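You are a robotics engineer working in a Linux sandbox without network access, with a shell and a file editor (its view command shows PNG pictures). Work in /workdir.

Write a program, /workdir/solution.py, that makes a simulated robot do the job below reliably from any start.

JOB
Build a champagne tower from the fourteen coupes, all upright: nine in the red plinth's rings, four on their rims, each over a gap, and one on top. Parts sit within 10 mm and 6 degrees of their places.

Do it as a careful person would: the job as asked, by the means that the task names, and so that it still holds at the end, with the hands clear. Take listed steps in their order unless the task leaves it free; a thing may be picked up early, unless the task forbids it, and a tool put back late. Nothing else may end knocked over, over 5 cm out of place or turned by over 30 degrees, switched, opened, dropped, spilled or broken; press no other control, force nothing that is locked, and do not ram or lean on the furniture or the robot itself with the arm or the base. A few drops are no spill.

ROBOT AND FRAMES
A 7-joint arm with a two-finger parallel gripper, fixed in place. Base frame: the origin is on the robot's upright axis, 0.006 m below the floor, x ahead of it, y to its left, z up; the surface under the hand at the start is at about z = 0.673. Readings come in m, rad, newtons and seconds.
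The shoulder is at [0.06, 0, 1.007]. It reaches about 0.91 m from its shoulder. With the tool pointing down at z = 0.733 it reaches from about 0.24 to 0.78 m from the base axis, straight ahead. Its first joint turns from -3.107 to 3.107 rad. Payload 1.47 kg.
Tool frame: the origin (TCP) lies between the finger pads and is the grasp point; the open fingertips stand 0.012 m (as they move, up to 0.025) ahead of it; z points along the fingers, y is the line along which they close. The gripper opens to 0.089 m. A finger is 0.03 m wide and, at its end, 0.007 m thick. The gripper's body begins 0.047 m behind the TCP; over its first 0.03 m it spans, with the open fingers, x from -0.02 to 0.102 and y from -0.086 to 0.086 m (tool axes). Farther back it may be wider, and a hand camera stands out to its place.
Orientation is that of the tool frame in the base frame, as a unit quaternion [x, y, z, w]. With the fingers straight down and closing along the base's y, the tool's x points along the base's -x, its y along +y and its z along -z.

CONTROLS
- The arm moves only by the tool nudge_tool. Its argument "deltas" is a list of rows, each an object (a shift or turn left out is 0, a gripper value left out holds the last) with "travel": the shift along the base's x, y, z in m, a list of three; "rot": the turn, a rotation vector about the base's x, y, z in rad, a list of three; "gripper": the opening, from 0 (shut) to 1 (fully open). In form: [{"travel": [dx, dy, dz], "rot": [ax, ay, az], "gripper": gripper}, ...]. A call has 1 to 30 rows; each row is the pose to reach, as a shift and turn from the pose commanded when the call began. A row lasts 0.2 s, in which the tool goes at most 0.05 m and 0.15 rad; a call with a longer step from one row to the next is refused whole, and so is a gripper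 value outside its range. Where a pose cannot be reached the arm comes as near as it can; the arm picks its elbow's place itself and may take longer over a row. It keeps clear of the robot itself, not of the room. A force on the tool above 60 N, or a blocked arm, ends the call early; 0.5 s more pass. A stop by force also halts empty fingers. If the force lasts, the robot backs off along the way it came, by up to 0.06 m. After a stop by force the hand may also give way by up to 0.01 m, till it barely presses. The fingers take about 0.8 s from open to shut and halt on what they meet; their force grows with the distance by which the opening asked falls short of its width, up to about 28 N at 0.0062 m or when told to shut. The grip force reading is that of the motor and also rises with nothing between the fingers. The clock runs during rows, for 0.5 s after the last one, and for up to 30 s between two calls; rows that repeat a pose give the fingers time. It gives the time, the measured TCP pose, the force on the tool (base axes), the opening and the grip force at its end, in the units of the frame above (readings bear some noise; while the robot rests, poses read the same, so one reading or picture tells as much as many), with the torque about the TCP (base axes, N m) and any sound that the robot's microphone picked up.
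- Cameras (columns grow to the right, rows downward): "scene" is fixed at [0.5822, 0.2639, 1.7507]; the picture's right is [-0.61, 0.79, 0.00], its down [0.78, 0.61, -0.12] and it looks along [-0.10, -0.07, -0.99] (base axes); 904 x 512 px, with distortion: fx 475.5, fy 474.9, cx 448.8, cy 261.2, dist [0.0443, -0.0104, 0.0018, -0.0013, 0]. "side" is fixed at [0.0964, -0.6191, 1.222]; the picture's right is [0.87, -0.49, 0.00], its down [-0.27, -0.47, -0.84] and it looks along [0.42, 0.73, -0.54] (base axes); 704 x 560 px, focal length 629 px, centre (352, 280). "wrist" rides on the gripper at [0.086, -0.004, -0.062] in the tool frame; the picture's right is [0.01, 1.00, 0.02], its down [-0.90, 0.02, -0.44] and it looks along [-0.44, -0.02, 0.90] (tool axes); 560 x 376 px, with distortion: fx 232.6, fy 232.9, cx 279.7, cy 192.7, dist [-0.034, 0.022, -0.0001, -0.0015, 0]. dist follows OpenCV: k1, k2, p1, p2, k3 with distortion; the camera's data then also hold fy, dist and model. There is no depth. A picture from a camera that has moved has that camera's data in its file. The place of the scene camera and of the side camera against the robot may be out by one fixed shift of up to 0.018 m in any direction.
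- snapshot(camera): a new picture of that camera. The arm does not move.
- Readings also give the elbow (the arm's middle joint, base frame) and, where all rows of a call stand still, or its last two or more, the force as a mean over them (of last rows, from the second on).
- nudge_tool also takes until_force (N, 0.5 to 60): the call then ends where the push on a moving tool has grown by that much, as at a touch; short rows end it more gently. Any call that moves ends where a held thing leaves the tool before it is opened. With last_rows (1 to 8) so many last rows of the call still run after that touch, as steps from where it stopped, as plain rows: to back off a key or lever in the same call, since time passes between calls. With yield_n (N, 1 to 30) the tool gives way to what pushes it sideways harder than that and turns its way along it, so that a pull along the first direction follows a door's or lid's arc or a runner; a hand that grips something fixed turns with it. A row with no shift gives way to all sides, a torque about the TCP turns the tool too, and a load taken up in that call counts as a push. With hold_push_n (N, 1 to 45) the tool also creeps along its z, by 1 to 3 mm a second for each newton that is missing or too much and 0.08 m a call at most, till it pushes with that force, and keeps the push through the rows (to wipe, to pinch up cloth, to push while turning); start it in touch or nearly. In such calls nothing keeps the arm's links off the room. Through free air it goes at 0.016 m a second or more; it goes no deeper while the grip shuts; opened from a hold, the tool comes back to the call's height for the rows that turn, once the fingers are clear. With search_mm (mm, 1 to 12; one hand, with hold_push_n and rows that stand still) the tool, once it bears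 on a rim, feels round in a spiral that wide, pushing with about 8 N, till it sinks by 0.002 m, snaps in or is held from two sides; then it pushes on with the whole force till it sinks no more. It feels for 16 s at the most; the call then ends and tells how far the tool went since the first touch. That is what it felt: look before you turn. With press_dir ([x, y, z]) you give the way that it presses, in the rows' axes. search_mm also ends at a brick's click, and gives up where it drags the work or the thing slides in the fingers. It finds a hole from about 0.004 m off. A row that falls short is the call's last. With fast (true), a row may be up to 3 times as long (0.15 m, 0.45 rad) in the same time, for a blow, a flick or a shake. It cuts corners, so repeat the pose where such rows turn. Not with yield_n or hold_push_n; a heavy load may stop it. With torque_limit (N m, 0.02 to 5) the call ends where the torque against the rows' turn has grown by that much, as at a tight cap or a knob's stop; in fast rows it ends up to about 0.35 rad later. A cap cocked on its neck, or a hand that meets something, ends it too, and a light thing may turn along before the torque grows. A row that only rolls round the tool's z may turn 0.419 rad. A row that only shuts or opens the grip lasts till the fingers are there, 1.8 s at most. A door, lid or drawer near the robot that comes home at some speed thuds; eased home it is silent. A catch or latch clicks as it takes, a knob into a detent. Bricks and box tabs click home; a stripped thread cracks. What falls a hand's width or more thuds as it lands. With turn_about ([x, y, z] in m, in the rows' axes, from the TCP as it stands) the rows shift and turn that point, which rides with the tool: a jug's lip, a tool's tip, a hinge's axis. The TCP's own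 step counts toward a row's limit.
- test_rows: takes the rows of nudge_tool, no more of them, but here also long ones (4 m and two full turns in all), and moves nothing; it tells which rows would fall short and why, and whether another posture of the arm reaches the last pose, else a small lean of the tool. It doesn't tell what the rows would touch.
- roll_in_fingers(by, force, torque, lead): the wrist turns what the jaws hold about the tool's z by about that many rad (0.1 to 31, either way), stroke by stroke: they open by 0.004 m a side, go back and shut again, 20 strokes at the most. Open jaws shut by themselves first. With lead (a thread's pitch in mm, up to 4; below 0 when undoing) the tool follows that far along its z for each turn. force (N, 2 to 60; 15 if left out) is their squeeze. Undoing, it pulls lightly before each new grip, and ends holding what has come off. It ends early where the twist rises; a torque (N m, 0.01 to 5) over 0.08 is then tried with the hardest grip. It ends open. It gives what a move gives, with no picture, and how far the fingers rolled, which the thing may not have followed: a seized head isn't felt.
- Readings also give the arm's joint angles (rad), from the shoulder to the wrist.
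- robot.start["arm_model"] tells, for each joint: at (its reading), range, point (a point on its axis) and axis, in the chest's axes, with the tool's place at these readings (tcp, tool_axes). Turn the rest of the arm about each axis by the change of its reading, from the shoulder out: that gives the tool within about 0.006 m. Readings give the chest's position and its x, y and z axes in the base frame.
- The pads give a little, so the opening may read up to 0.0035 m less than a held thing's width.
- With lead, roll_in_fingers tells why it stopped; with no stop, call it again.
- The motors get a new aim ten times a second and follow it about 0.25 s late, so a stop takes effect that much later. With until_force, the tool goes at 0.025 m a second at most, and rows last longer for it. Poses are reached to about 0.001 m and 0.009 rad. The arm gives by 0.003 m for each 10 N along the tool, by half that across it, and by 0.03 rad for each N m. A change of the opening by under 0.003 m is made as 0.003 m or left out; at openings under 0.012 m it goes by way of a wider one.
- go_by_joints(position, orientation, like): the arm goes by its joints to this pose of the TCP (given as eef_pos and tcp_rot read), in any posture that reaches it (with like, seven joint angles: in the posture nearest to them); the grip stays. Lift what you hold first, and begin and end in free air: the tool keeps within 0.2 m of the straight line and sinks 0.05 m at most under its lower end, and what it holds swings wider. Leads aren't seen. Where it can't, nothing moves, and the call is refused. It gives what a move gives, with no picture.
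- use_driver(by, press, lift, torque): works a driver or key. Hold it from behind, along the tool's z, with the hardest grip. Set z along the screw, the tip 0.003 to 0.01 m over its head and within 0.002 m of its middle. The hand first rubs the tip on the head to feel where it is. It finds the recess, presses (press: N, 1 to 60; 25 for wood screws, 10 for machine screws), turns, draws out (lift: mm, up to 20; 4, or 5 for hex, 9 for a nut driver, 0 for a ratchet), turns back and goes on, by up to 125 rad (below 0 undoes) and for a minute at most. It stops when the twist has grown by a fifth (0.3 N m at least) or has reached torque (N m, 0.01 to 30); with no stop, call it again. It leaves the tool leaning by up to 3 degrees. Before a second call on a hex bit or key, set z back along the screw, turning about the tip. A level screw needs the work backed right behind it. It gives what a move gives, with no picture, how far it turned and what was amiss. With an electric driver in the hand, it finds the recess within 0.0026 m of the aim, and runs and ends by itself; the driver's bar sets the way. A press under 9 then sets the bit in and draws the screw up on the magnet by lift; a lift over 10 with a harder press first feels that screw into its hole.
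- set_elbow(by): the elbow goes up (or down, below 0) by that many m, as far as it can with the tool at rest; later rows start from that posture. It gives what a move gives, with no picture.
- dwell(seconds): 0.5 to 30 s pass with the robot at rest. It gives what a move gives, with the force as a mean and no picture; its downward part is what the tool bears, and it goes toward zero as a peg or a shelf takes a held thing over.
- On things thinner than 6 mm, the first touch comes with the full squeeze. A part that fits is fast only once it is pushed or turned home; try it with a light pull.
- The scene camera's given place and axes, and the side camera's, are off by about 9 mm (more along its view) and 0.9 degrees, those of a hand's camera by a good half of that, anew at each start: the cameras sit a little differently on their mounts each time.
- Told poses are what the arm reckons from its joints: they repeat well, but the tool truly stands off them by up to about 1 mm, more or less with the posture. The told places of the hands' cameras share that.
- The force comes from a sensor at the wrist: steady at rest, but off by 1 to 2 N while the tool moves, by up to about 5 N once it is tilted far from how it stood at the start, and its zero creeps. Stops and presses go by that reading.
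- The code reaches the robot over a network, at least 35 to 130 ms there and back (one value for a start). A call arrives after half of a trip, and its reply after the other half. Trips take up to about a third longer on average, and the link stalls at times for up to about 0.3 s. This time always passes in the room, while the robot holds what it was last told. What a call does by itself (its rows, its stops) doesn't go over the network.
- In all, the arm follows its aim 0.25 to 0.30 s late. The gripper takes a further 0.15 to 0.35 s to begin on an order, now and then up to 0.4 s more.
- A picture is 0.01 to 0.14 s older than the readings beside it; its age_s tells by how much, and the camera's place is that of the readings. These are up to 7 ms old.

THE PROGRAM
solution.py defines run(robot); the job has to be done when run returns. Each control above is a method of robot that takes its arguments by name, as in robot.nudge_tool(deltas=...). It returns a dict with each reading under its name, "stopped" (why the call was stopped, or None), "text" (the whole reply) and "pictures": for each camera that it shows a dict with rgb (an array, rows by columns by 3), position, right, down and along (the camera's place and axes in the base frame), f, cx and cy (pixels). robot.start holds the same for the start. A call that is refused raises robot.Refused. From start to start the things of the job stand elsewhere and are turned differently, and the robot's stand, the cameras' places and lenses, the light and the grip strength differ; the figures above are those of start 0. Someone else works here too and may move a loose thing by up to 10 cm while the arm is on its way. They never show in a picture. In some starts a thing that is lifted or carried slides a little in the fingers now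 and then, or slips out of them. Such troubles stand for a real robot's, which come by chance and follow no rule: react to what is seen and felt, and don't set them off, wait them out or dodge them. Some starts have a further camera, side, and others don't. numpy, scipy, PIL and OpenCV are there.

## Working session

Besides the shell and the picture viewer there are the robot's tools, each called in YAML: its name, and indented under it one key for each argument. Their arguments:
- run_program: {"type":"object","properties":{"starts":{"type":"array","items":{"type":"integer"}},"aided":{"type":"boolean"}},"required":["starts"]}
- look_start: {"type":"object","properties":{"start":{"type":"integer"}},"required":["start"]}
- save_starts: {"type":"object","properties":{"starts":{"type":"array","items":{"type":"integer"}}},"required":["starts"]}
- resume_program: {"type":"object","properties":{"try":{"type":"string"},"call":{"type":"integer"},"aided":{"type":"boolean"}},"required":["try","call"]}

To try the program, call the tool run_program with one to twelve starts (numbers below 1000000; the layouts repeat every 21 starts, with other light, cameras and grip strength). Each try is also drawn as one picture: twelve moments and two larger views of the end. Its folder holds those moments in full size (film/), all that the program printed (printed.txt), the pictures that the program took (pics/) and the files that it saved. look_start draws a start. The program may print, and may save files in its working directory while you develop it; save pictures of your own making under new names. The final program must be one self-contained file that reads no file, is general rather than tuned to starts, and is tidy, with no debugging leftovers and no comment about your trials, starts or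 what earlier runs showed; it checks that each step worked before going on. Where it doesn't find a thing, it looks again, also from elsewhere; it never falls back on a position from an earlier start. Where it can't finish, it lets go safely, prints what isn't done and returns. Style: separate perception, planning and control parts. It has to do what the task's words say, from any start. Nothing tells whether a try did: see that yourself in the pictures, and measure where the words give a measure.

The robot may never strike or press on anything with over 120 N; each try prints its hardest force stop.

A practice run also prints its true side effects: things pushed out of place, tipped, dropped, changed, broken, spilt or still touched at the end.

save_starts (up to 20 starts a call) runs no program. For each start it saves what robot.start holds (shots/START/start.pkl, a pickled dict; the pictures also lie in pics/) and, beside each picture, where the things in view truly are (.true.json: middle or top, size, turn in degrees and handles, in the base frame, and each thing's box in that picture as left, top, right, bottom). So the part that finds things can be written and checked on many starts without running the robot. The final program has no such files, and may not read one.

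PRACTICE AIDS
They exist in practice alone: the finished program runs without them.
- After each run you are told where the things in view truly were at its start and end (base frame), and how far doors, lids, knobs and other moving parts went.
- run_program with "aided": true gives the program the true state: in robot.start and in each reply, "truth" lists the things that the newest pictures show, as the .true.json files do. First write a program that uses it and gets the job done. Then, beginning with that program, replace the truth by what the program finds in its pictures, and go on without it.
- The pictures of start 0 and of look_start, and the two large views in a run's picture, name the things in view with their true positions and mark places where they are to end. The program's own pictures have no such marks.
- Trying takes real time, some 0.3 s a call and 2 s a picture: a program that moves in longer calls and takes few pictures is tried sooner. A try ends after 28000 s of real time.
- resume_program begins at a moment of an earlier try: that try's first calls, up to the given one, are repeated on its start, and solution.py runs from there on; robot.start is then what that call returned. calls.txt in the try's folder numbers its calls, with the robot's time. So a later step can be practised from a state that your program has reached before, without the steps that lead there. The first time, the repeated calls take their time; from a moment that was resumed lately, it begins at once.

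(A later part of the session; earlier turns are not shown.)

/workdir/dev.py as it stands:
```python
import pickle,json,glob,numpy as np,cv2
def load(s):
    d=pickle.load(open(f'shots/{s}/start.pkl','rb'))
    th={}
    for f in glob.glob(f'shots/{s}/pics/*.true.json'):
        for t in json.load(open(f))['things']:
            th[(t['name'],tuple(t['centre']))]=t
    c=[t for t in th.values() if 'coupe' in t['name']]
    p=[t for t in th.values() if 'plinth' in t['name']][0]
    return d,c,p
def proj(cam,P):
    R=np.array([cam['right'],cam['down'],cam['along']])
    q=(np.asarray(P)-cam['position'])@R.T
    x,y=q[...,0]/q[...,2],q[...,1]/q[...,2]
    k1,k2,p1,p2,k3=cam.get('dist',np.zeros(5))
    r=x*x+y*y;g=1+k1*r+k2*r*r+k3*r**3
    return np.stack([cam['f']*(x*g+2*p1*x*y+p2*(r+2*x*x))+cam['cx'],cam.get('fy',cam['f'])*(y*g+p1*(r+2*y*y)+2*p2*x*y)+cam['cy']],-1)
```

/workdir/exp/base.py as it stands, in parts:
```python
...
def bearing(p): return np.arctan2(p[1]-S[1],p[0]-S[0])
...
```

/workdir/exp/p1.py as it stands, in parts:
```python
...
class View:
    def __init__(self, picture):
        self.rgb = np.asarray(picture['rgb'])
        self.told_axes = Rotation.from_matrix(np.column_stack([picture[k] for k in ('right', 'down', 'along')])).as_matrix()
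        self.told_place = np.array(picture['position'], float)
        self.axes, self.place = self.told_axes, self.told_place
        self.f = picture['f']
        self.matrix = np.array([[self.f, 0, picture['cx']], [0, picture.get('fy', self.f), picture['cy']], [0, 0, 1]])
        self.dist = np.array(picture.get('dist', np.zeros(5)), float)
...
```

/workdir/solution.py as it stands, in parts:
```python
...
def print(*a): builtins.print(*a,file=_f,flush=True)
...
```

View /workdir/z.png

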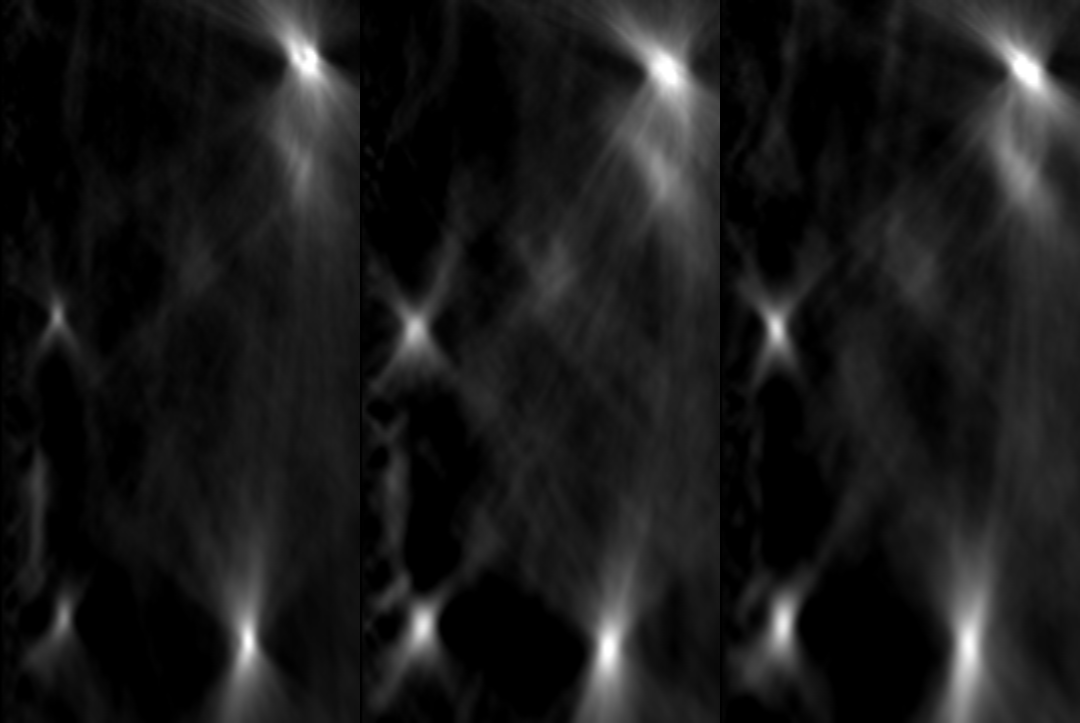

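```bash
cd /workdir; cat > src/a_common.py <<'E'
"""Builds a champagne tower of 9 + 4 + 1 coupes on the red plinth.

Perception calibrates the hand camera on the plinth's rings and fits a model of
the coupe to the edges in its pictures. Planning chooses where to pinch the
bowl's wall and how to hold the arm. Control moves the arm and checks each move.
The task part ties the three together.
"""
from dataclasses import dataclass, replace
from itertools import product

import cv2
import numpy as np
from scipy.optimize import least_squares
from scipy.spatial.transform import Rotation

UP = np.array([0.0, 0.0, 1.0])
COUPES = 14


class Setback(Exception):
    """A step did not work; another attempt may."""


# ------------------------------------------------------------------ geometry

def turn(vector):
    return Rotation.from_rotvec(vector).as_matrix()


def turn_between(first, second):
    """The rotation vector that takes the axes `first` to the axes `second`."""
    return Rotation.from_matrix(second @ first.T).as_rotvec()


def unit(vector):
    return vector / np.linalg.norm(vector, axis=-1, keepdims=True)


def wrap(angle):
    return (angle + np.pi) % (2 * np.pi) - np.pi


def level(angle):
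    """The level unit vector with this bearing."""
    return np.array([np.cos(angle), np.sin(angle), 0.0])


def apart(first, second):
    """The distance between points as seen from above."""
    return np.linalg.norm((np.asarray(first) - second)[..., :2], axis=-1)


def at_height(point, z):
    return np.array([point[0], point[1], z])


@dataclass(frozen=True, eq=False)
class Pose:
    place: np.ndarray
    axes: np.ndarray

    def __matmul__(self, other):
        return Pose(self.point(other.place), self.axes @ other.axes)

    def point(self, local):
        return self.place + np.asarray(local) @ self.axes.T

    def inverse(self):
        return Pose(-self.place @ self.axes, self.axes.T)

    def shifted(self, shift):
        return Pose(self.place + shift, self.axes)

    def at_height(self, z):
        return Pose(at_height(self.place, z), self.axes)


E
cat > src/b_perception.py <<'E'
# ---------------------------------------------------------------- perception

@dataclass(frozen=True, eq=False)
class Plinth:
    """The middle of its top, its turn, and the spacing of its rings."""
    centre: np.ndarray
    yaw: float
    pitch: float

    def point(self, cells):
        """Points of the top, from complex numbers that count ring spacings."""
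        spots = np.asarray(cells) * self.pitch * np.exp(1j * self.yaw)
        return self.centre + np.stack([spots.real, spots.imag, 0 * spots.real], -1)

    def distance(self, points):
        """How far points lie outside its edge, as seen from above."""
        local = (points - self.centre) @ turn(self.yaw * UP)
        return np.abs(local[..., :2]).max(-1) - 1.65 * self.pitch


@dataclass(frozen=True)
class Shape:
    """A coupe's size. The coupes and the plinth are made in proportion."""
    pitch: float
    height: float

    @property
    def radius(self):
        return 0.4725 * self.pitch

    @property
    def plinth_height(self):
        return self.height / 6

    @property
    def circles(self):
        """Radius and depth under the rim: rim, stem's top, stem's knob, foot."""
        return [(r * self.pitch, d * self.height) for r, d in
                ((0.4725, 0.005), (0.086, 0.438), (0.096, 0.937), (0.3875, 0.972))]


class View:
    """A picture with its camera's model, corrected by the calibration `error`:
    shift (3), turn (3), focal scale (1) and shift of the centre (2)."""

    def __init__(self, picture, error=np.zeros(9)):
        self.rgb = np.asarray(picture["rgb"])
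        axes = np.column_stack([picture[k] for k in ("right", "down", "along")])
        self.told = Pose(np.array(picture["position"], float), Rotation.from_matrix(axes).as_matrix())
        self.told_focal = np.array([picture["f"], picture.get("fy", picture["f"])])
        self.told_centre = np.array([picture["cx"], picture["cy"]])
        self.dist = np.array(picture.get("dist", np.zeros(5)), float)
        self.size = np.array(self.rgb.shape[1::-1])
        self.fields = {}
        self.correct(error)

    def correct(self, error):
        self.pose = self.told @ Pose(error[:3], turn(error[3:6]))
        self.focal = self.told_focal * (1 + error[6])
        self.centre = self.told_centre + error[7:9]
        return self

    def project(self, points):
        local = (points - self.pose.place) @ self.pose.axes
        depth = np.maximum(local[..., 2], 1e-3)
        x, y = local[..., 0] / depth, local[..., 1] / depth
        k1, k2, p1, p2, k3 = self.dist
        r = np.minimum(x * x + y * y, 2.5)
        gain = 1 + r * (k1 + r * (k2 + r * k3)) + np.clip(2 * (p1 * y + p2 * x), -0.1, 0.1)
        return np.stack([x * gain + p2 * r, y * gain + p1 * r], -1) * self.focal + self.centre

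    def on_level(self, pixels, z):
        """Where the rays through these pixels meet the level plane at z."""
        bent = (np.asarray(pixels, float).reshape(-1, 1, 2) - self.centre) / self.focal
        flat = cv2.undistortPoints(bent, np.eye(3), self.dist)[:, 0]
        rays = np.column_stack([flat, np.ones(len(flat))]) @ self.pose.axes.T
        return self.pose.place + rays * (z - self.pose.place[2]) / np.minimum(rays[:, 2:], -1e-3)

    def shows(self, points, margin=10):
        pixels = self.project(points)
        return np.all((pixels > margin) & (pixels < self.size - margin), axis=-1)

    def edges(self, blur):
        """The doubled angle of the colour gradient: a vector of length up to 1."""
        if not self.fields:
            image = np.sqrt(self.rgb.astype(np.float32) + 4)
            gx, gy = cv2.Scharr(image, -1, 1, 0), cv2.Scharr(image, -1, 0, 1)
            energy = (gx * gx + gy * gy).sum(2)
            strength = (np.sqrt(energy) + np.sqrt(EPS * np.median(energy))) ** 2 + 1e-6
            self.fields[0] = np.dstack([(gx * gx - gy * gy).sum(2), 2 * (gx * gy).sum(2)]) / strength[..., None]
        if blur not in self.fields:
            self.fields[blur] = cv2.GaussianBlur(self.fields[0], (0, 0), blur)
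        return self.fields[blur]

    def edge_support(self, pixels, normals, blur):
        """For each row of complex pixels: how well edges run across its normals."""
        found = cv2.remap(self.edges(blur), pixels.real.astype(np.float32),
                          pixels.imag.astype(np.float32), cv2.INTER_LINEAR)
        doubled = normals * normals
        return (found[..., 0] * doubled.real + found[..., 1] * doubled.imag).mean(1)

EPS = 1.5
def red_patch(view):
    """The pixel in the middle of the largest red patch, or None."""
    red, green, blue = cv2.GaussianBlur(view.rgb, (0, 0), 1).astype(int).transpose(2, 0, 1)
    mask = (red > 1.2 * green + 10) & (red > blue) & (red - green > 1.5 * (green - blue))
    mask = cv2.morphologyEx(mask.astype(np.uint8), cv2.MORPH_CLOSE, np.ones((7, 7), np.uint8))
    mask = cv2.morphologyEx(mask, cv2.MORPH_OPEN, np.ones((11, 11), np.uint8))
    count, _, stats, middles = cv2.connectedComponentsWithStats(mask)
    return middles[1 + stats[1:, cv2.CC_STAT_AREA].argmax()] if count > 1 else None


def red_discs(view, z):
    """Round red areas inside bright lines, laid on the level z: x, y and radius."""
    green = cv2.GaussianBlur(view.rgb[..., 1], (0, 0), 0.6)
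    lines = cv2.morphologyEx(green, cv2.MORPH_TOPHAT, np.ones((9, 9), np.uint8))
    contours, tree = cv2.findContours((lines > 22).astype(np.uint8), cv2.RETR_CCOMP, cv2.CHAIN_APPROX_NONE)
    discs = []
    for index, contour in enumerate(contours):
        if tree[0, index, 3] < 0 or len(contour) < 30:
            continue
        pixels = contour[:, 0]
        inner = np.round(0.6 * pixels + 0.4 * pixels.mean(0)).astype(int)
        colour = np.median(view.rgb[inner[:, 1], inner[:, 0]], axis=0)
        points = view.on_level(pixels, z)[:, :2]
        terms = np.column_stack([2 * points, np.ones(len(points))])
        centre = np.linalg.lstsq(terms, (points ** 2).sum(1), rcond=None)[0][:2]
        radii = np.linalg.norm(points - centre, axis=1)
        if colour[0] > 1.1 * colour[1] and radii.std() < 0.04 * radii.mean():
            discs.append([*centre, radii.mean()])
    return np.reshape(discs, (-1, 3))


@dataclass(frozen=True, eq=False)
class RingSighting:
    """Rings in one view: their cells, their pixels, and the plinth that they
    would make if it had the usual size."""
    view: View
    cells: np.ndarray
    pixels: np.ndarray
    plinth: Plinth

    def misfit(self, plinth):
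        quarters = np.round((self.plinth.yaw - plinth.yaw) / (np.pi / 2))
        return self.view.project(plinth.point(self.cells * 1j ** quarters)) - self.pixels


def find_rings(view, pitch=0.08):
    """The plinth's 3 x 3 rings in this view, or None."""
    z = view.pose.place[2] - 1
    discs = red_discs(view, z)
    if len(discs) < 5:
        return None
    radius = np.median(discs[:, 2])
    spots = (discs[:, 0] + 1j * discs[:, 1])[np.abs(discs[:, 2] / radius - 1) < 0.15]
    steps = (spots[:, None] - spots).ravel()
    steps = steps[np.abs(np.abs(steps) / radius - 2.55) < 0.45]
    if len(steps) < 6:
        return None
    step = np.median(np.abs(steps)) * np.exp(0.25j * np.angle((steps ** 4).sum()))
    cells = (spots - spots[np.abs(spots - spots.mean()).argmin()]) / step
    on_grid = np.abs(cells - np.round(cells)) < 0.15
    cells, spots = np.round(cells[on_grid]), spots[on_grid]
    if len(cells) < 5 or np.ptp(cells.real) != 2 or np.ptp(cells.imag) != 2:
        return None
    cells -= complex(cells.real.min() + 1, cells.imag.min() + 1)
    pixels = view.project(np.column_stack([spots.real, spots.imag, np.full(len(spots), z)]))
    middle, eye = (spots - cells * step).mean(), view.pose.place
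    centre = eye + (np.array([middle.real, middle.imag, z]) - eye) * pitch / abs(step)
    return RingSighting(view, cells, pixels, Plinth(centre, np.angle(step), pitch))


def calibrate(sightings):
    """The plinth, the hand camera's error and the misfit left, in pixels."""
    usual_error = np.array([0.004] * 3 + [0.008] * 3 + [0.006, 1.5, 1.5])

    def misfit(x):
        plinth = Plinth(x[:3], x[3], x[4])
        for sighting in sightings:
            sighting.view.correct(x[5:])
        return np.concatenate([s.misfit(plinth).ravel() for s in sightings] + [0.5 * x[5:] / usual_error])

    first = sightings[-1].plinth
    fit = least_squares(misfit, np.r_[first.centre, first.yaw, first.pitch, np.zeros(9)],
                        loss="soft_l1", x_scale="jac")
    return Plinth(fit.x[:3], fit.x[3], fit.x[4]), fit.x[5:], np.median(np.abs(misfit(fit.x)))


def circle_support(view, shape, rims, axes, blur, detail=1):
    """For each coupe (the middle of its rim, its axis): the edge support of its four circles."""
    axes = np.reshape(axes, (-1, 3))
    first = unit(np.cross(axes, [0.48, 0.87, 0.11]))
    second = np.cross(axes, first)
    support = []
    for (radius, depth), count, band in zip(shape.circles, (24, 8, 8, 16), (0.012 * shape.pitch, 0, 0, 0)):
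        angles = np.linspace(0, 2 * np.pi, count * detail, endpoint=False)[:, None]
        spokes = first[:, None] * np.cos(angles) + second[:, None] * np.sin(angles)
        points = (rims - depth * axes)[:, None] + radius * spokes
        pixels = view.project(points) @ [1, 1j]
        normals = 1j * (np.roll(pixels, 1, 1) - np.roll(pixels, -1, 1))
        normals /= np.abs(normals) + 1e-9
        if band:
            half = normals * np.maximum(0.8, band * view.focal[0] / np.linalg.norm(points - view.pose.place, axis=-1))
            support.append(np.mean([view.edge_support(pixels + s * half, normals, blur) for s in (-1, 1)], 0))
        else:
            support.append(view.edge_support(pixels, normals, blur))
    return np.column_stack(support)


def coupe_support(view, shape, rims, axes, blur, detail=1):
    return circle_support(view, shape, rims, axes, blur, detail) @ [0.45, 0.13, 0.14, 0.28]


def standing_support(views, shape, rims, blur, detail=1):
    """The mean support for upright coupes, over the views that show them."""
    total, count = np.zeros(len(rims)), np.zeros(len(rims))
    for view in views:
        shown = np.flatnonzero(view.shows(rims) & (np.linalg.norm(rims - view.pose.place, axis=1) < 0.65))
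        for part in np.array_split(shown, len(shown) // 4000 + 1) if len(shown) else []:
            total[part] += coupe_support(view, shape, rims[part], UP, blur, detail)
        count[shown] += 1
    return total / np.maximum(count, min(len(views), 2))


def square(half, step):
    """A level grid of shifts round the origin."""
    line = np.arange(-round(half / step), round(half / step) + 1) * step
    return np.stack(np.meshgrid(line, line, [0.0]), -1).reshape(-1, 3)


def fit_standing(views, shape, rim, reach=0.006):
    """The best place for an upright coupe within reach of this one, and its support."""
    for half, step, blur in ((reach, 0.0015, 1.0), (0.0018, 0.0003, 0)):
        rims = rim + square(half, step)
        support = standing_support(views, shape, rims, blur, 2)
        rim = rims[support.argmax()]
    return rim, support.max()


def strongest(rims, support, spacing, most):
    """The best supported places, no two of them nearer than the spacing."""
    chosen = []
    while len(chosen) < most and len(rims):
        chosen.append(rims[support.argmax()])
        others = apart(rims, chosen[-1]) > spacing
        rims, support = rims[others], support[others]
    return chosen


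def find_standing(views, shape, rims, most):
    """Upright coupes among the places `rims`: a list of (rim, support), best first."""
    peaks = strongest(rims, standing_support(views, shape, rims, 1.0), 1.6 * shape.radius, most)
    return sorted((fit_standing(views, shape, peak) for peak in peaks), key=lambda fit: -fit[1])


def measure_shape(views, plinth):
    """The coupes' size: the height at which the views agree best on those near the plinth."""
    def rims_at(spots, shape):
        return spots + (shape.height - shape.plinth_height) * UP

    def agreement(shape, spots, reach):
        return sum(fit_standing(views, shape, rims_at(spot, shape), reach)[1] for spot in spots)

    spots = plinth.centre + square(0.36, 0.005)
    spots = spots[plinth.distance(spots) > 0.02]
    shapes = [Shape(plinth.pitch, height) for height in np.arange(0.076, 0.13, 0.004)]
    support = np.max([standing_support(views, s, rims_at(spots, s), 1.5) for s in shapes[2::3]], axis=0)
    spots = strongest(spots, support, plinth.pitch, 4)
    rough = max(shapes, key=lambda shape: agreement(shape, spots, 0.006))
    heights = rough.height + np.linspace(-0.003, 0.003, 13)
    return max((Shape(plinth.pitch, h) for h in heights), key=lambda shape: agreement(shape, spots, 0.006))


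def fit_held(view, shape, rim, axis, pinch, spread):
    """The coupe in the fingers: the middle of its rim, its axis and its support.

    The search starts at this rim and axis, shifts the coupe and turns it about the
    pinched point; spread is the expected size of each (m, rad)."""
    random = np.random.default_rng(0)
    scale = np.repeat(spread, 3)

    def moved(x):
        turns = turn(x[:, 3:])
        return pinch + x[:, :3] + turns @ (rim - pinch), turns @ axis

    def search(blurs, width):
        mean, cover = np.zeros(6), np.diag((width * scale) ** 2)
        for blur in blurs:
            trials = random.multivariate_normal(mean, cover, 400)
            support = coupe_support(view, shape, *moved(trials), blur, 2)
            best = trials[np.argsort(support)[-30:]]
            mean, cover = best.mean(0), 0.15 * cover + np.cov(best.T)
        rims, axes = moved(mean[None])
        return rims[0], axes[0], coupe_support(view, shape, rims, axes, 0, 3)[0]

    plans = (([4, 3, 2, 2, 1, 1, 0, 0, 0, 0], 1.0), ([2, 2, 1, 1, 1, 0, 0, 0, 0], 0.7), ([1, 1, 1, 0, 0, 0, 0], 0.3))
    return max((search(*plan) for plan in plans), key=lambda fit: fit[2])


E
cat > exp/t3.py <<'E'
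import sys,glob,pickle,time
exec(open('src/a_common.py').read()+open('src/b_perception.py').read())
np.set_printoptions(precision=1,suppress=True,linewidth=200)
out={}
for d in sorted(glob.glob('runs/006*')+['runs/004_start8']):
    L=pickle.load(open(d+'/log.pkl','rb')); pl=[t for t in L[0]['truth'] if 'plinth' in t['name']][0]; cs=[t for t in L[0]['truth'] if 'coupe' in t['name']]
    V=[View(r['pictures']['wrist']) for r in L if r['tag'] in ('cal','survey')]
    P,err,m=calibrate([s for s in map(find_rings,V) if s])
    for v in V: v.correct(err)
    t=time.time(); sh=measure_shape(V[::2],P); t1=time.time()-t
    rims=np.array([0.06,0,P.centre[2]+sh.height-sh.plinth_height])+square(0.95,0.005); rims=rims[(P.distance(rims)>0.01)&(apart(rims,[0.06,0,0])<0.95)&(apart(rims,P.centre)<0.8)]
    t=time.time(); F=find_standing(V,sh,rims,17); t2=time.time()-t
    T=np.array([c['centre'] for c in cs]); e=[apart(T,r).min()*1e3 for r,s in F]
    print(d[9:],'m %.2f p/S %.4f H %.4f %.3f  t %.1f %.1f'%(m,P.pitch/pl['size'][0],sh.height,cs[0]['size'][2],t1,t2),'maxerr %.1f'%max(e[:14]),'sup',np.round([100*s for r,s in F]).astype(int))
    out[d]=(P.centre,P.yaw,P.pitch,err,sh.height)
pickle.dump(out,open('exp/cal.pkl','wb'))
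E
python3 exp/t3.py
```

```text
start8 m 0.07 p/S 0.3036 H 0.0930 0.092  t 3.3 2.1 maxerr 1.3 sup [58 56 55 55 55 54 53 52 52 51 51 49 48 44  9  9  8]
start1 m 0.09 p/S 0.3026 H 0.1135 0.113  t 3.3 2.0 maxerr 1.8 sup [58 55 55 53 53 53 51 51 51 51 50 49 47 43 11 11  9]
start10 m 0.08 p/S 0.3029 H 0.0945 0.094  t 3.8 2.1 maxerr 1.6 sup [44 44 42 39 38 38 37 36 35 35 34 32 30 30 11  8  7]
start15 m 0.08 p/S 0.3027 H 0.0910 0.091  t 3.3 1.9 maxerr 1.3 sup [58 58 58 57 56 55 53 52 52 52 50 48 44 42 11 10  9]
start16 m 0.08 p/S 0.3032 H 0.0910 0.090  t 3.2 1.8 maxerr 2.0 sup [59 57 56 56 56 55 53 52 50 50 47 47 47 46 11 10 10]
start18 m 0.10 p/S 0.3030 H 0.0995 0.099  t 2.5 1.5 maxerr 1.7 sup [59 56 55 55 55 52 51 51 50 49 48 47 46 44 12 11  8]
start19 m 0.10 p/S 0.3027 H 0.1110 0.110  t 2.4 1.6 maxerr 1.0 sup [60 59 57 56 56 54 53 52 50 50 48 47 45 39 10 10  9]
start2 m 0.09 p/S 0.3028 H 0.0870 0.087  t 2.5 1.3 maxerr 1.9 sup [55 54 54 51 49 48 47 46 45 43 43 40 38 34 11 11 11]
start3 m 0.08 p/S 0.3028 H 0.0980 0.097  t 2.3 1.5 maxerr 1.3 sup [54 53 52 51 50 49 48 47 47 47 42 41 40 37 12  9  7]
```

```bash
cd /workdir; cat > exp/t4.py <<'E'
import sys,glob,pickle,time
exec(open('src/a_common.py').read()+open('src/b_perception.py').read())
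if len(sys.argv)>1: EPS=float(sys.argv[1])
np.set_printoptions(precision=1,suppress=True,linewidth=200)
cal=pickle.load(open('exp/cal.pkl','rb'))
rec={};ims=[]
def draw(v,sh,rim,ax):
    im=cv2.resize(v.rgb[...,::-1],None,fx=2,fy=2,interpolation=cv2.INTER_CUBIC)
    a=unit(np.cross(ax,[1,0,0]));b=np.cross(ax,a);t=np.linspace(0,6.283,24)[:,None]
    for r,d in sh.circles:
        for u in v.project(rim-d*ax+r*(a*np.cos(t)+b*np.sin(t)))[::1 if r>.02 else 3]: cv2.circle(im,(int(u[0]*2+1),int(u[1]*2+1)),1,(0,255,0),-1)
    x=int(np.clip(v.project(rim)[0]*2-240,0,640)); return im[300:,x:x+480]
for d,(c,yaw,p,err,H) in cal.items():
    L=pickle.load(open(d+'/log.pkl','rb')); sh=Shape(p,H)
    for r in L:
        if 'tilt' not in r: continue
        v=View(r['pictures']['wrist'],err); T=[t for t in r['truth'] if 'coupe' in t['name']]; t=min(T,key=lambda t:apart(t['centre'],r['p'])); C=np.array(t['centre']); deg=round(np.degrees(r['tilt']))
        if r['tag'] in('hover','placed','down'):
            z=c[2]+H-(0 if r['tag']=='placed' else H/6)
            rim,s=fit_standing([v],sh,at_height(C,z)+[.003,.002,0],0.012)
            rec.setdefault((r['tag'],deg),[]).append([apart(rim,C)*1e3,s*100])
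            if r['tag']=='down':
                inv=v.pose.inverse(); loc=inv.point(rim),inv.axes@UP,inv.point(rim-r['side']*r['R'][:,1]*sh.radius)
        if r['tag']=='held':
            t0=time.time(); rim,ax,s=fit_held(v,sh,v.pose.point(loc[0]),v.pose.axes@loc[1],v.pose.point(loc[2]),(0.0015,0.06)); dt=time.time()-t0
            e=(rim-ax*H/2-C)*1e3; tl=np.degrees(np.arccos(ax[2]))
            rec.setdefault(('held',deg),[]).append([np.hypot(*e[:2]),s*100,e[2],tl-t['tilt'],t['tilt'],*100*circle_support(v,sh,rim[None],ax,0,3)[0]])
            ims.append((abs(tl-t['tilt']),draw(v,sh,rim,ax)))
for k,a in sorted(rec.items()): a=np.array(a); print(k,len(a),'mean',a.mean(0),'min',a.min(0)[:5],'max',a.max(0)[:5])
print(dt); ims.sort(key=lambda k:-k[0]); print([round(k[0],1) for k in ims[:8]])
cv2.imwrite('z.png',np.vstack([np.hstack([k[1] for k in ims[i:i+4]]) for i in (0,4)]))
E
python3 exp/t4.py
```

```text
('down', 0) 9 mean [ 1.1 58.2] min [ 0.5 46.8] max [ 2.2 68.2]
('down', 10) 7 mean [ 0.9 50.8] min [ 0.4 41.4] max [ 2.  59.7]
('down', 15) 1 mean [ 0.3 53. ] min [ 0.3 53. ] max [ 0.3 53. ]
('down', 20) 7 mean [ 1.  46.7] min [ 0.3 33.7] max [ 2.7 57.7]
('down', 30) 7 mean [ 0.8 43.4] min [ 0.2 31.3] max [ 2.1 52. ]
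('down', 50) 8 mean [ 0.9 34.6] min [ 0.1 26.3] max [ 1.8 39.9]
('held', 0) 27 mean [ 0.8 59.   0.6 -0.3  4.3 58.4 38.1 74.9 61.7] min [ 0.2 47.7 -0.3 -1.   3. ] max [ 1.7 71.5  1.7  0.6  6. ]
('held', 10) 21 mean [ 0.8 53.2  0.6 -0.1  2.9 57.3 58.1 52.8 44.4] min [ 0.3 41.  -1.  -0.8  1. ] max [ 2.1 65.3  2.1  0.7  5. ]
('held', 15) 3 mean [ 0.6 50.9  1.5 -0.1  2.3 51.5 62.5 49.1 45.6] min [ 0.5 44.4  0.8 -0.8  2. ] max [ 0.8 61.   1.9  0.3  3. ]
('held', 20) 21 mean [ 0.7 47.3  0.7 -0.   2.2 52.2 52.3 41.2 40.2] min [ 0.2 33.3 -0.5 -0.9  0. ] max [ 2.1 63.4  2.1  0.8  5. ]
('held', 30) 21 mean [ 0.9 49.5  0.8 -0.   1.6 52.9 47.7 54.3 42.4] min [ 0.1 35.6 -1.1 -0.6  0. ] max [ 2.7 59.5  1.9  0.8  6. ]
('held', 50) 24 mean [ 1.1 37.5  0.2  0.1  1.7 47.9 49.1  5.  31.5] min [ 0.1 25.3 -1.3 -2.1  0. ] max [ 2.7 49.4  1.6  1.2  3. ]
('hover', 0) 9 mean [ 0.9 54.6] min [ 0.4 42.8] max [ 2.  60.6]
('hover', 10) 7 mean [ 0.9 51. ] min [ 0.6 39.3] max [ 2.  58.5]
('hover', 15) 1 mean [ 0.6 53.3] min [ 0.6 53.3] max [ 0.6 53.3]
('hover', 20) 7 mean [ 1.  52.2] min [ 0.3 41.5] max [ 2.6 62. ]
('hover', 30) 8 mean [ 2.2 46.4] min [ 0.3 26.4] max [11.3 54.8]
('hover', 50) 8 mean [ 1.1 32.6] min [ 0.1 26.3] max [ 2.2 36.7]
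('placed', 0) 9 mean [ 0.6 44.5] min [ 0.2 36.5] max [ 1.  55.2]
('placed', 10) 7 mean [ 0.9 43.7] min [ 0.4 34.8] max [ 1.3 50.7]
('placed', 15) 1 mean [ 0.1 43.9] min [ 0.1 43.9] max [ 0.1 43.9]
('placed', 20) 7 mean [ 0.7 48.5] min [ 0.1 40.1] max [ 1.9 57. ]
('placed', 30) 7 mean [ 1.1 45.4] min [ 0.4 35.4] max [ 2.2 53. ]
('placed', 50) 8 mean [ 1.  30.4] min [ 0.6 21. ] max [ 1.9 36.1]
0.14142894744873047
[np.float64(2.1), np.float64(1.4), np.float64(1.2), np.float64(1.1), np.float64(1.0), np.float64(0.9), np.float64(0.9), np.float64(0.9)]
```

View /workdir/z.png

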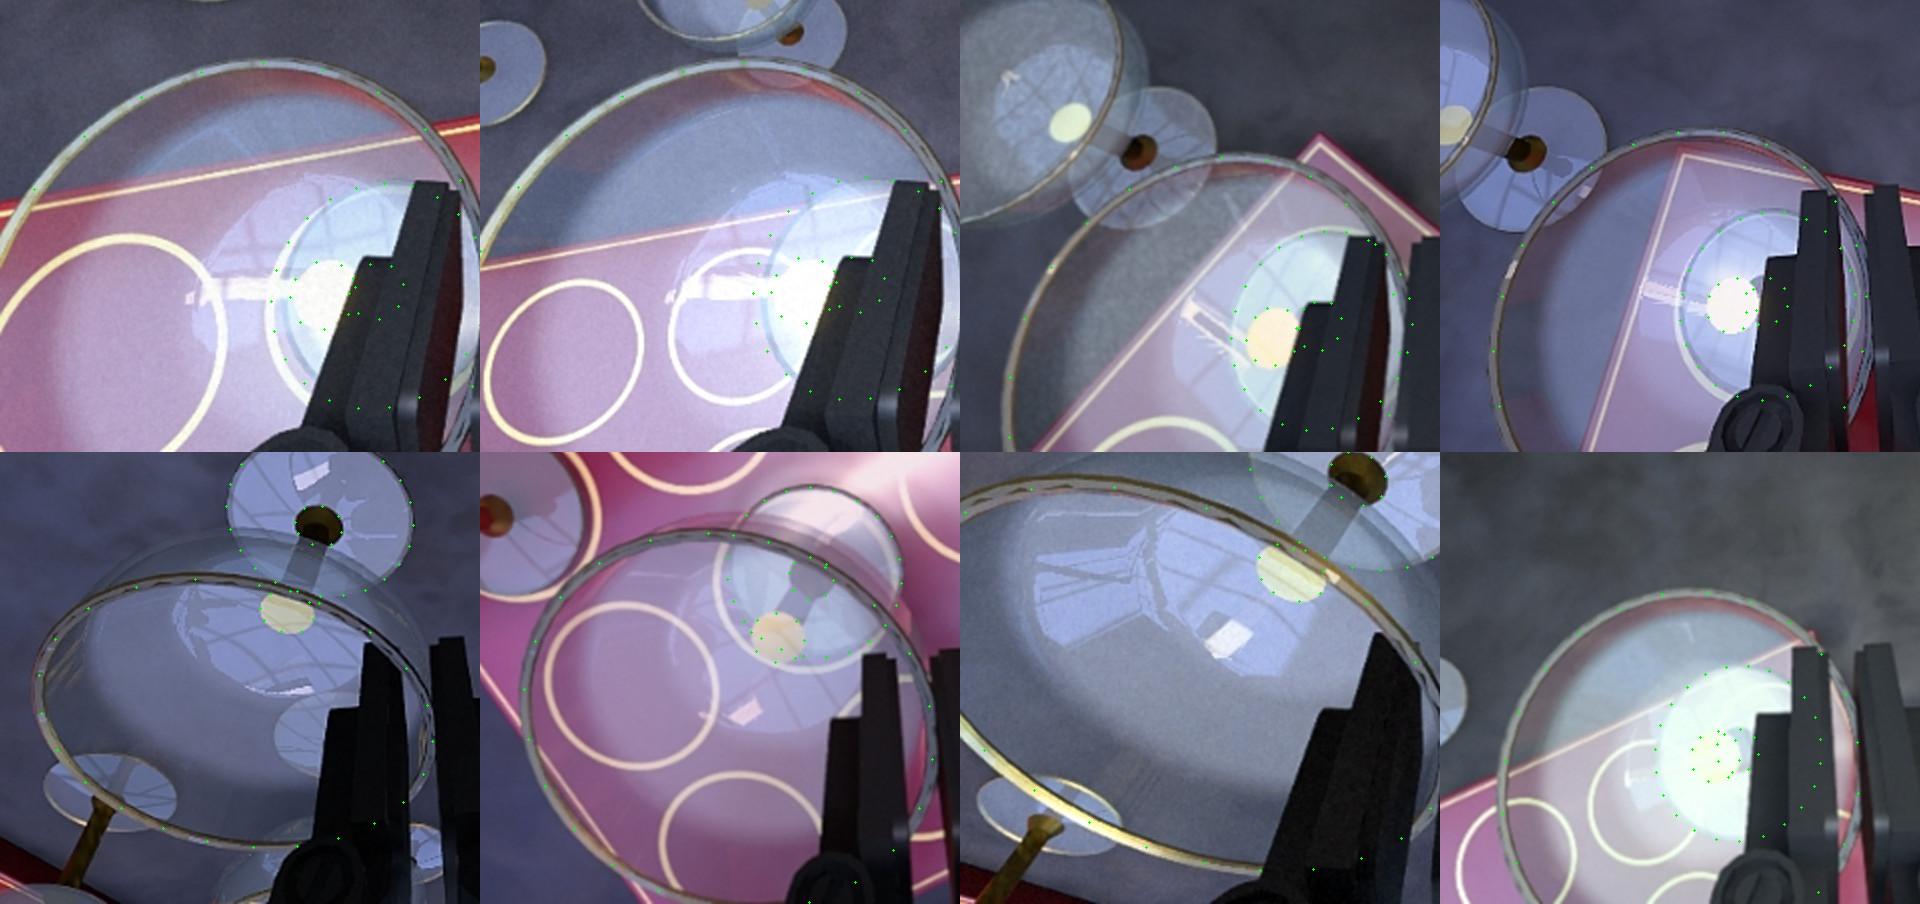

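```bash
cd /workdir; python3 - <<'E'
s=open('src/b_perception.py').read()
a=s.index('    def edges(self, blur):'); b=s.index('def red_patch')
s=s[:a]+'''    def hide(self, corners):
        """Leaves out what lies behind the convex body with these corners."""
        pixels = np.clip(self.project(corners), -2000, 2000).astype(np.int32)
        cv2.fillConvexPoly(self.free, cv2.convexHull(pixels), 0)

    def edges(self, blur):
        """Per pixel: the colour gradient's doubled angle, as a vector of length
        up to 1, and whether the sight is free."""
        if not self.fields:
            image = np.sqrt(self.rgb.astype(np.float32) + 4)
            gx, gy = cv2.Scharr(image, -1, 1, 0), cv2.Scharr(image, -1, 0, 1)
            energy = (gx * gx + gy * gy).sum(2)
            gain = self.free / (np.sqrt(energy) + np.sqrt(1.5 * np.median(energy)) + 1e-3) ** 2
            self.fields[0] = np.dstack([gain * (gx * gx - gy * gy).sum(2), 2 * gain * (gx * gy).sum(2), self.free])
        if blur not in self.fields:
            self.fields[blur] = cv2.GaussianBlur(self.fields[0], (0, 0), blur)
        return self.fields[blur]

    def match(self, outlines, blur):
        """For each outline: how much of it runs along edges, and how much is in sight."""
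        pixels, normals, weights = outlines
        found = cv2.remap(self.edges(blur), pixels.real.astype(np.float32),
                          pixels.imag.astype(np.float32), cv2.INTER_LINEAR)
        doubled = normals * normals
        return (found[..., 0] * doubled.real + found[..., 1] * doubled.imag) @ weights, found[..., 2] @ weights


'''+s[b:]
s=s.replace("        self.fields = {}\n","        self.free = np.ones(self.rgb.shape[:2], np.float32)\n        self.fields = {}\n")
a=s.index('    @property\n    def circles'); b=s.index('class View')
s=s[:a]+'''    @property
    def circles(self):
        """Its rim, the top of its stem, the knob under the stem, and its foot."""
        p, h = self.pitch, self.height
        return (Circle(self.radius, 0.005 * h, 24, 0.45, 0.012 * p), Circle(0.086 * p, 0.438 * h, 8, 0.13),
                Circle(0.096 * p, 0.937 * h, 8, 0.14), Circle(0.3875 * p, 0.972 * h, 16, 0.28))


'''+s[b:]
s=s.replace('''@dataclass(frozen=True, eq=False)
class Plinth:''','''@dataclass(frozen=True)
class Circle:
    """A circle on a round thing, at a depth along its axis. It is sampled at
    `count` points; with a band it is a line of that half width, else an edge."""
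    radius: float
    depth: float
    count: int
    weight: float
    band: float = 0.0


@dataclass(frozen=True, eq=False)
class Plinth:''')
s=s.replace('''    def point(self, cells):''','''    @property
    def circles(self):
        return (Circle(0.423 * self.pitch, 0.0, 24, 1.0, 0.016 * self.pitch),)

    def point(self, cells):''')
a=s.index('def circle_support'); b=s.index('def square')
s=s[:a]+'''def outlines(view, circles, tops, axes, detail=1):
    """The outlines of round things with these tops and axes: pixels and normals
    as complex numbers, a row for each thing, and a weight for each column."""
    axes = np.reshape(axes, (-1, 3))
    first = unit(np.cross(axes, [0.48, 0.64, 0.6]))
    second = np.cross(axes, first)
    parts = []
    for circle in circles:
        angles = np.linspace(0, 2 * np.pi, circle.count * detail, endpoint=False)[:, None]
        spokes = first[:, None] * np.cos(angles) + second[:, None] * np.sin(angles)
        points = (tops - circle.depth * axes)[:, None] + circle.radius * spokes
        pixels = view.project(points) @ [1, 1j]
        normals = 1j * (np.roll(pixels, 1, 1) - np.roll(pixels, -1, 1))
        normals /= np.abs(normals) + 1e-9
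        weights = np.full(len(angles), circle.weight / len(angles))
        if circle.band:
            width = circle.band * view.focal[0] / np.linalg.norm(points - view.pose.place, axis=-1)
            parts += [(pixels + s * normals * np.maximum(width, 0.8), normals, weights / 2) for s in (-1, 1)]
        else:
            parts.append((pixels, normals, weights))
    return [np.concatenate(part, axis=-1) for part in zip(*parts)]


def standing_support(views, shape, rims, blur, detail=1):
    """For upright coupes with these rims: the share of their outline that the views confirm."""
    sums = np.zeros((2, len(rims)))
    for view in views:
        shown = np.flatnonzero(view.shows(rims, -20) & (np.linalg.norm(rims - view.pose.place, axis=1) < 0.7))
        for first in range(0, len(shown), 4000):
            part = shown[first:first + 4000]
            sums[:, part] += view.match(outlines(view, shape.circles, rims[part], UP, detail), blur)
    return sums[0] / np.maximum(sums[1], 0.5 * min(len(views), 3))


def ring_support(view, plinth, cells):
    """The share of these rings that the view confirms, and how many rings are in sight."""
    support, sight = view.match(outlines(view, plinth.circles, plinth.point(cells), UP, 2), 1.0)
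    return support.sum() / max(sight.sum(), 0.1), sight.sum()


'''+s[b:]
s=s.replace("support = coupe_support(view, shape, *moved(trials), blur, 2)","support, _ = view.match(outlines(view, shape.circles, *moved(trials), 2), blur)")
s=s.replace("        return rims[0], axes[0], coupe_support(view, shape, rims, axes, 0, 3)[0]","        support, sight = view.match(outlines(view, shape.circles, rims, axes, 3), 0)\n        return support[0], sight[0], rims[0], axes[0]")
s=s.replace("    return max((search(*plan) for plan in plans), key=lambda fit: fit[2])","    support, sight, rim, axis = max((search(*plan) for plan in plans), key=lambda fit: fit[0])\n    return rim, axis, support / max(sight, 0.5)")
open('src/b_perception.py','w').write(s)
E
cat > src/c_planning.py <<'E'
# ------------------------------------------------------------------ planning

FULL_OPENING = 0.089
PINCH_OPENING = 0.020
FINGERTIP = 0.024   # ahead of the TCP, with the fingers nearly shut
HEADROOM = 0.03     # kept between the rims and whatever passes over them
LEANS = np.radians([0, 15, 30, 40, 50, 56])

# Balls (x, y, z, radius) in the tool frame that cover the hand and its camera.
BODY = np.array([[0, -0.04, -0.06, 0.028], [0, 0.04, -0.06, 0.028], [0.088, 0, -0.07, 0.032],
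                 [0, 0, -0.11, 0.055], [0, 0, -0.17, 0.05], [0, 0, -0.24, 0.06]])
FINGER = np.array([[x, y, z, r] for x in (-0.01, 0, 0.01)
                   for y, z, r in ((0.013, 0.019, 0.006), (0.017, 0.002, 0.008), (0.02, -0.02, 0.013))])


def finger(side):
    return FINGER * [1, side, 1, 1]


def placed(pose, balls):
    return np.column_stack([pose.point(balls[:, :3]), balls[:, 3]])


def hand_axes(heading, lean=0.0):
    """Fingers down with the camera toward the heading, then leaning so that they point that way."""
    return turn(heading * UP) @ np.diag([1.0, -1.0, -1.0]) @ turn([0, lean, 0])


def clearance(balls, rims, radius):
    """The least gap between balls and upright coupes, taken as columns under their rims."""
    if not len(rims):
        return np.inf
    offsets = balls[:, None, :3] - np.asarray(rims)
    beside, above = np.linalg.norm(offsets[..., :2], axis=-1) - radius, offsets[..., 2]
    return (np.hypot(np.maximum(beside, 0), np.maximum(above, 0)) - balls[:, 3:]).min()


class Kinematics:
    """The arm's model; it solves for postures with the elbow up."""

    def __init__(self, start):
        model = start["arm_model"]
        chest = Pose(np.array(start["chest position"]), np.array(start["chest axes"]).T)
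        self.rest, self.limits = np.array(model["at"]), np.array(model["range"])
        self.points, self.axes = chest.point(model["point"]), np.array(model["axis"]) @ chest.axes.T
        self.tool = chest @ Pose(np.array(model["tcp"]), np.array(model["tool_axes"]).T)
        self.shoulder = self.points[1]

    def bearing(self, point):
        return np.arctan2(point[1] - self.shoulder[1], point[0] - self.shoulder[0])

    def twist(self, pose):
        """The hand's heading against the direction in which the arm reaches."""
        return wrap(np.arctan2(pose.axes[0, 1], -pose.axes[1, 1]) - self.bearing(pose.place))

    def wrist(self, pose):
        back, along = pose.point([0, 0, -0.247]), pose.axes[:, 2]
        outward = level(self.bearing(back))
        return back - 0.076 * unit(outward - along * (outward @ along))

    def stretch(self, pose):
        return np.linalg.norm(self.wrist(pose) - self.shoulder)

    def reaches(self, pose, limit=0.642):
        ahead = (self.wrist(pose) - self.shoulder) @ level(self.bearing(pose.place))
        return ahead > 0.1 and 0.15 < self.stretch(pose) < limit

    def forward(self, joints):
        """The tool's pose, and each joint's point and axis."""
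        chain, points, axes = Pose(np.zeros(3), np.eye(3)), [], []
        for turned, point, axis in zip(turn(self.axes * (joints - self.rest)[:, None]), self.points, self.axes):
            points.append(chain.point(point))
            axes.append(chain.axes @ axis)
            chain = chain @ Pose(point - turned @ point, turned)
        return chain @ self.tool, np.array(points), np.array(axes)

    def solve(self, pose):
        """Joint angles for the pose, or None."""
        joints = np.array([self.bearing(pose.place), 0.2, 0, 1.7, 0, 1.2, -self.twist(pose)])
        ease = np.array([1, 1, 0.15, 1, 0.6, 1, 1])
        for _ in range(80):
            tool, points, axes = self.forward(joints)
            error = np.r_[pose.place - tool.place, turn_between(tool.axes, pose.axes)]
            if np.linalg.norm(error) < 3e-4:
                within = np.all((joints > self.limits[:, 0] + 0.03) & (joints < self.limits[:, 1] - 0.03))
                return joints if within and abs(joints[4]) < 1.5 else None
            jacobian = np.hstack([np.cross(axes, tool.place - points), axes]).T * ease
            step = ease * (jacobian.T @ np.linalg.solve(jacobian @ jacobian.T + 1e-6 * np.eye(6), error))
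            joints = joints + step * min(1, 0.25 / np.abs(step).max())
        return None

    def balls(self, joints, carried):
        """Balls that cover the arm, and those that ride with the tool."""
        tool, points, _ = self.forward(joints)
        links = np.vstack([np.linspace(points[1], points[3], 4)[2:], np.linspace(points[3], points[5], 7)[1:]])
        return np.column_stack([links, np.full(len(links), 0.06)]), placed(tool, carried)


@dataclass(frozen=True)
class Grip:
    """A pinch on the bowl's wall: the hand's lean, and the side (tool y) on which the bowl is."""
    lean: float
    side: int

    def pose(self, rim, heading, shape):
        """The tool's pose, such that the finger inside the bowl bears evenly on both its edges."""
        axes, slope = hand_axes(heading, self.lean), np.tan(self.lean)
        depth = shape.height * (0.13 + 0.035 * min(1, self.lean / 0.3))
        behind, ahead = depth * slope, min(depth / max(slope, 1e-6), 0.03 * np.cos(self.lean))
        wall = rim - self.side * axes[:, 1] * (shape.radius - 0.0025)
        corner = wall - depth * UP - level(heading) * (ahead - behind) / 2
        return Pose(corner - axes @ [-0.015, 0, FINGERTIP], axes)


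@dataclass(frozen=True)
class Approach:
    """One way to pinch a coupe where it stands or is to stand."""
    grip: Grip
    heading: float
    cost: float


@dataclass(frozen=True)
class Slot:
    """A place in the tower: its tier, and its cell in ring spacings."""
    tier: int
    cell: complex

    def rim(self, plinth, shape):
        """The bowls nearly touch, so the coupes use some of the play that the rings leave."""
        return plinth.point(1.018 * self.cell) + (self.tier + 1) * shape.height * UP


SLOTS = [Slot(tier, complex(i, j) - (2 - tier) * (0.5 + 0.5j))
         for tier in range(3) for i in range(3 - tier) for j in range(3 - tier)]


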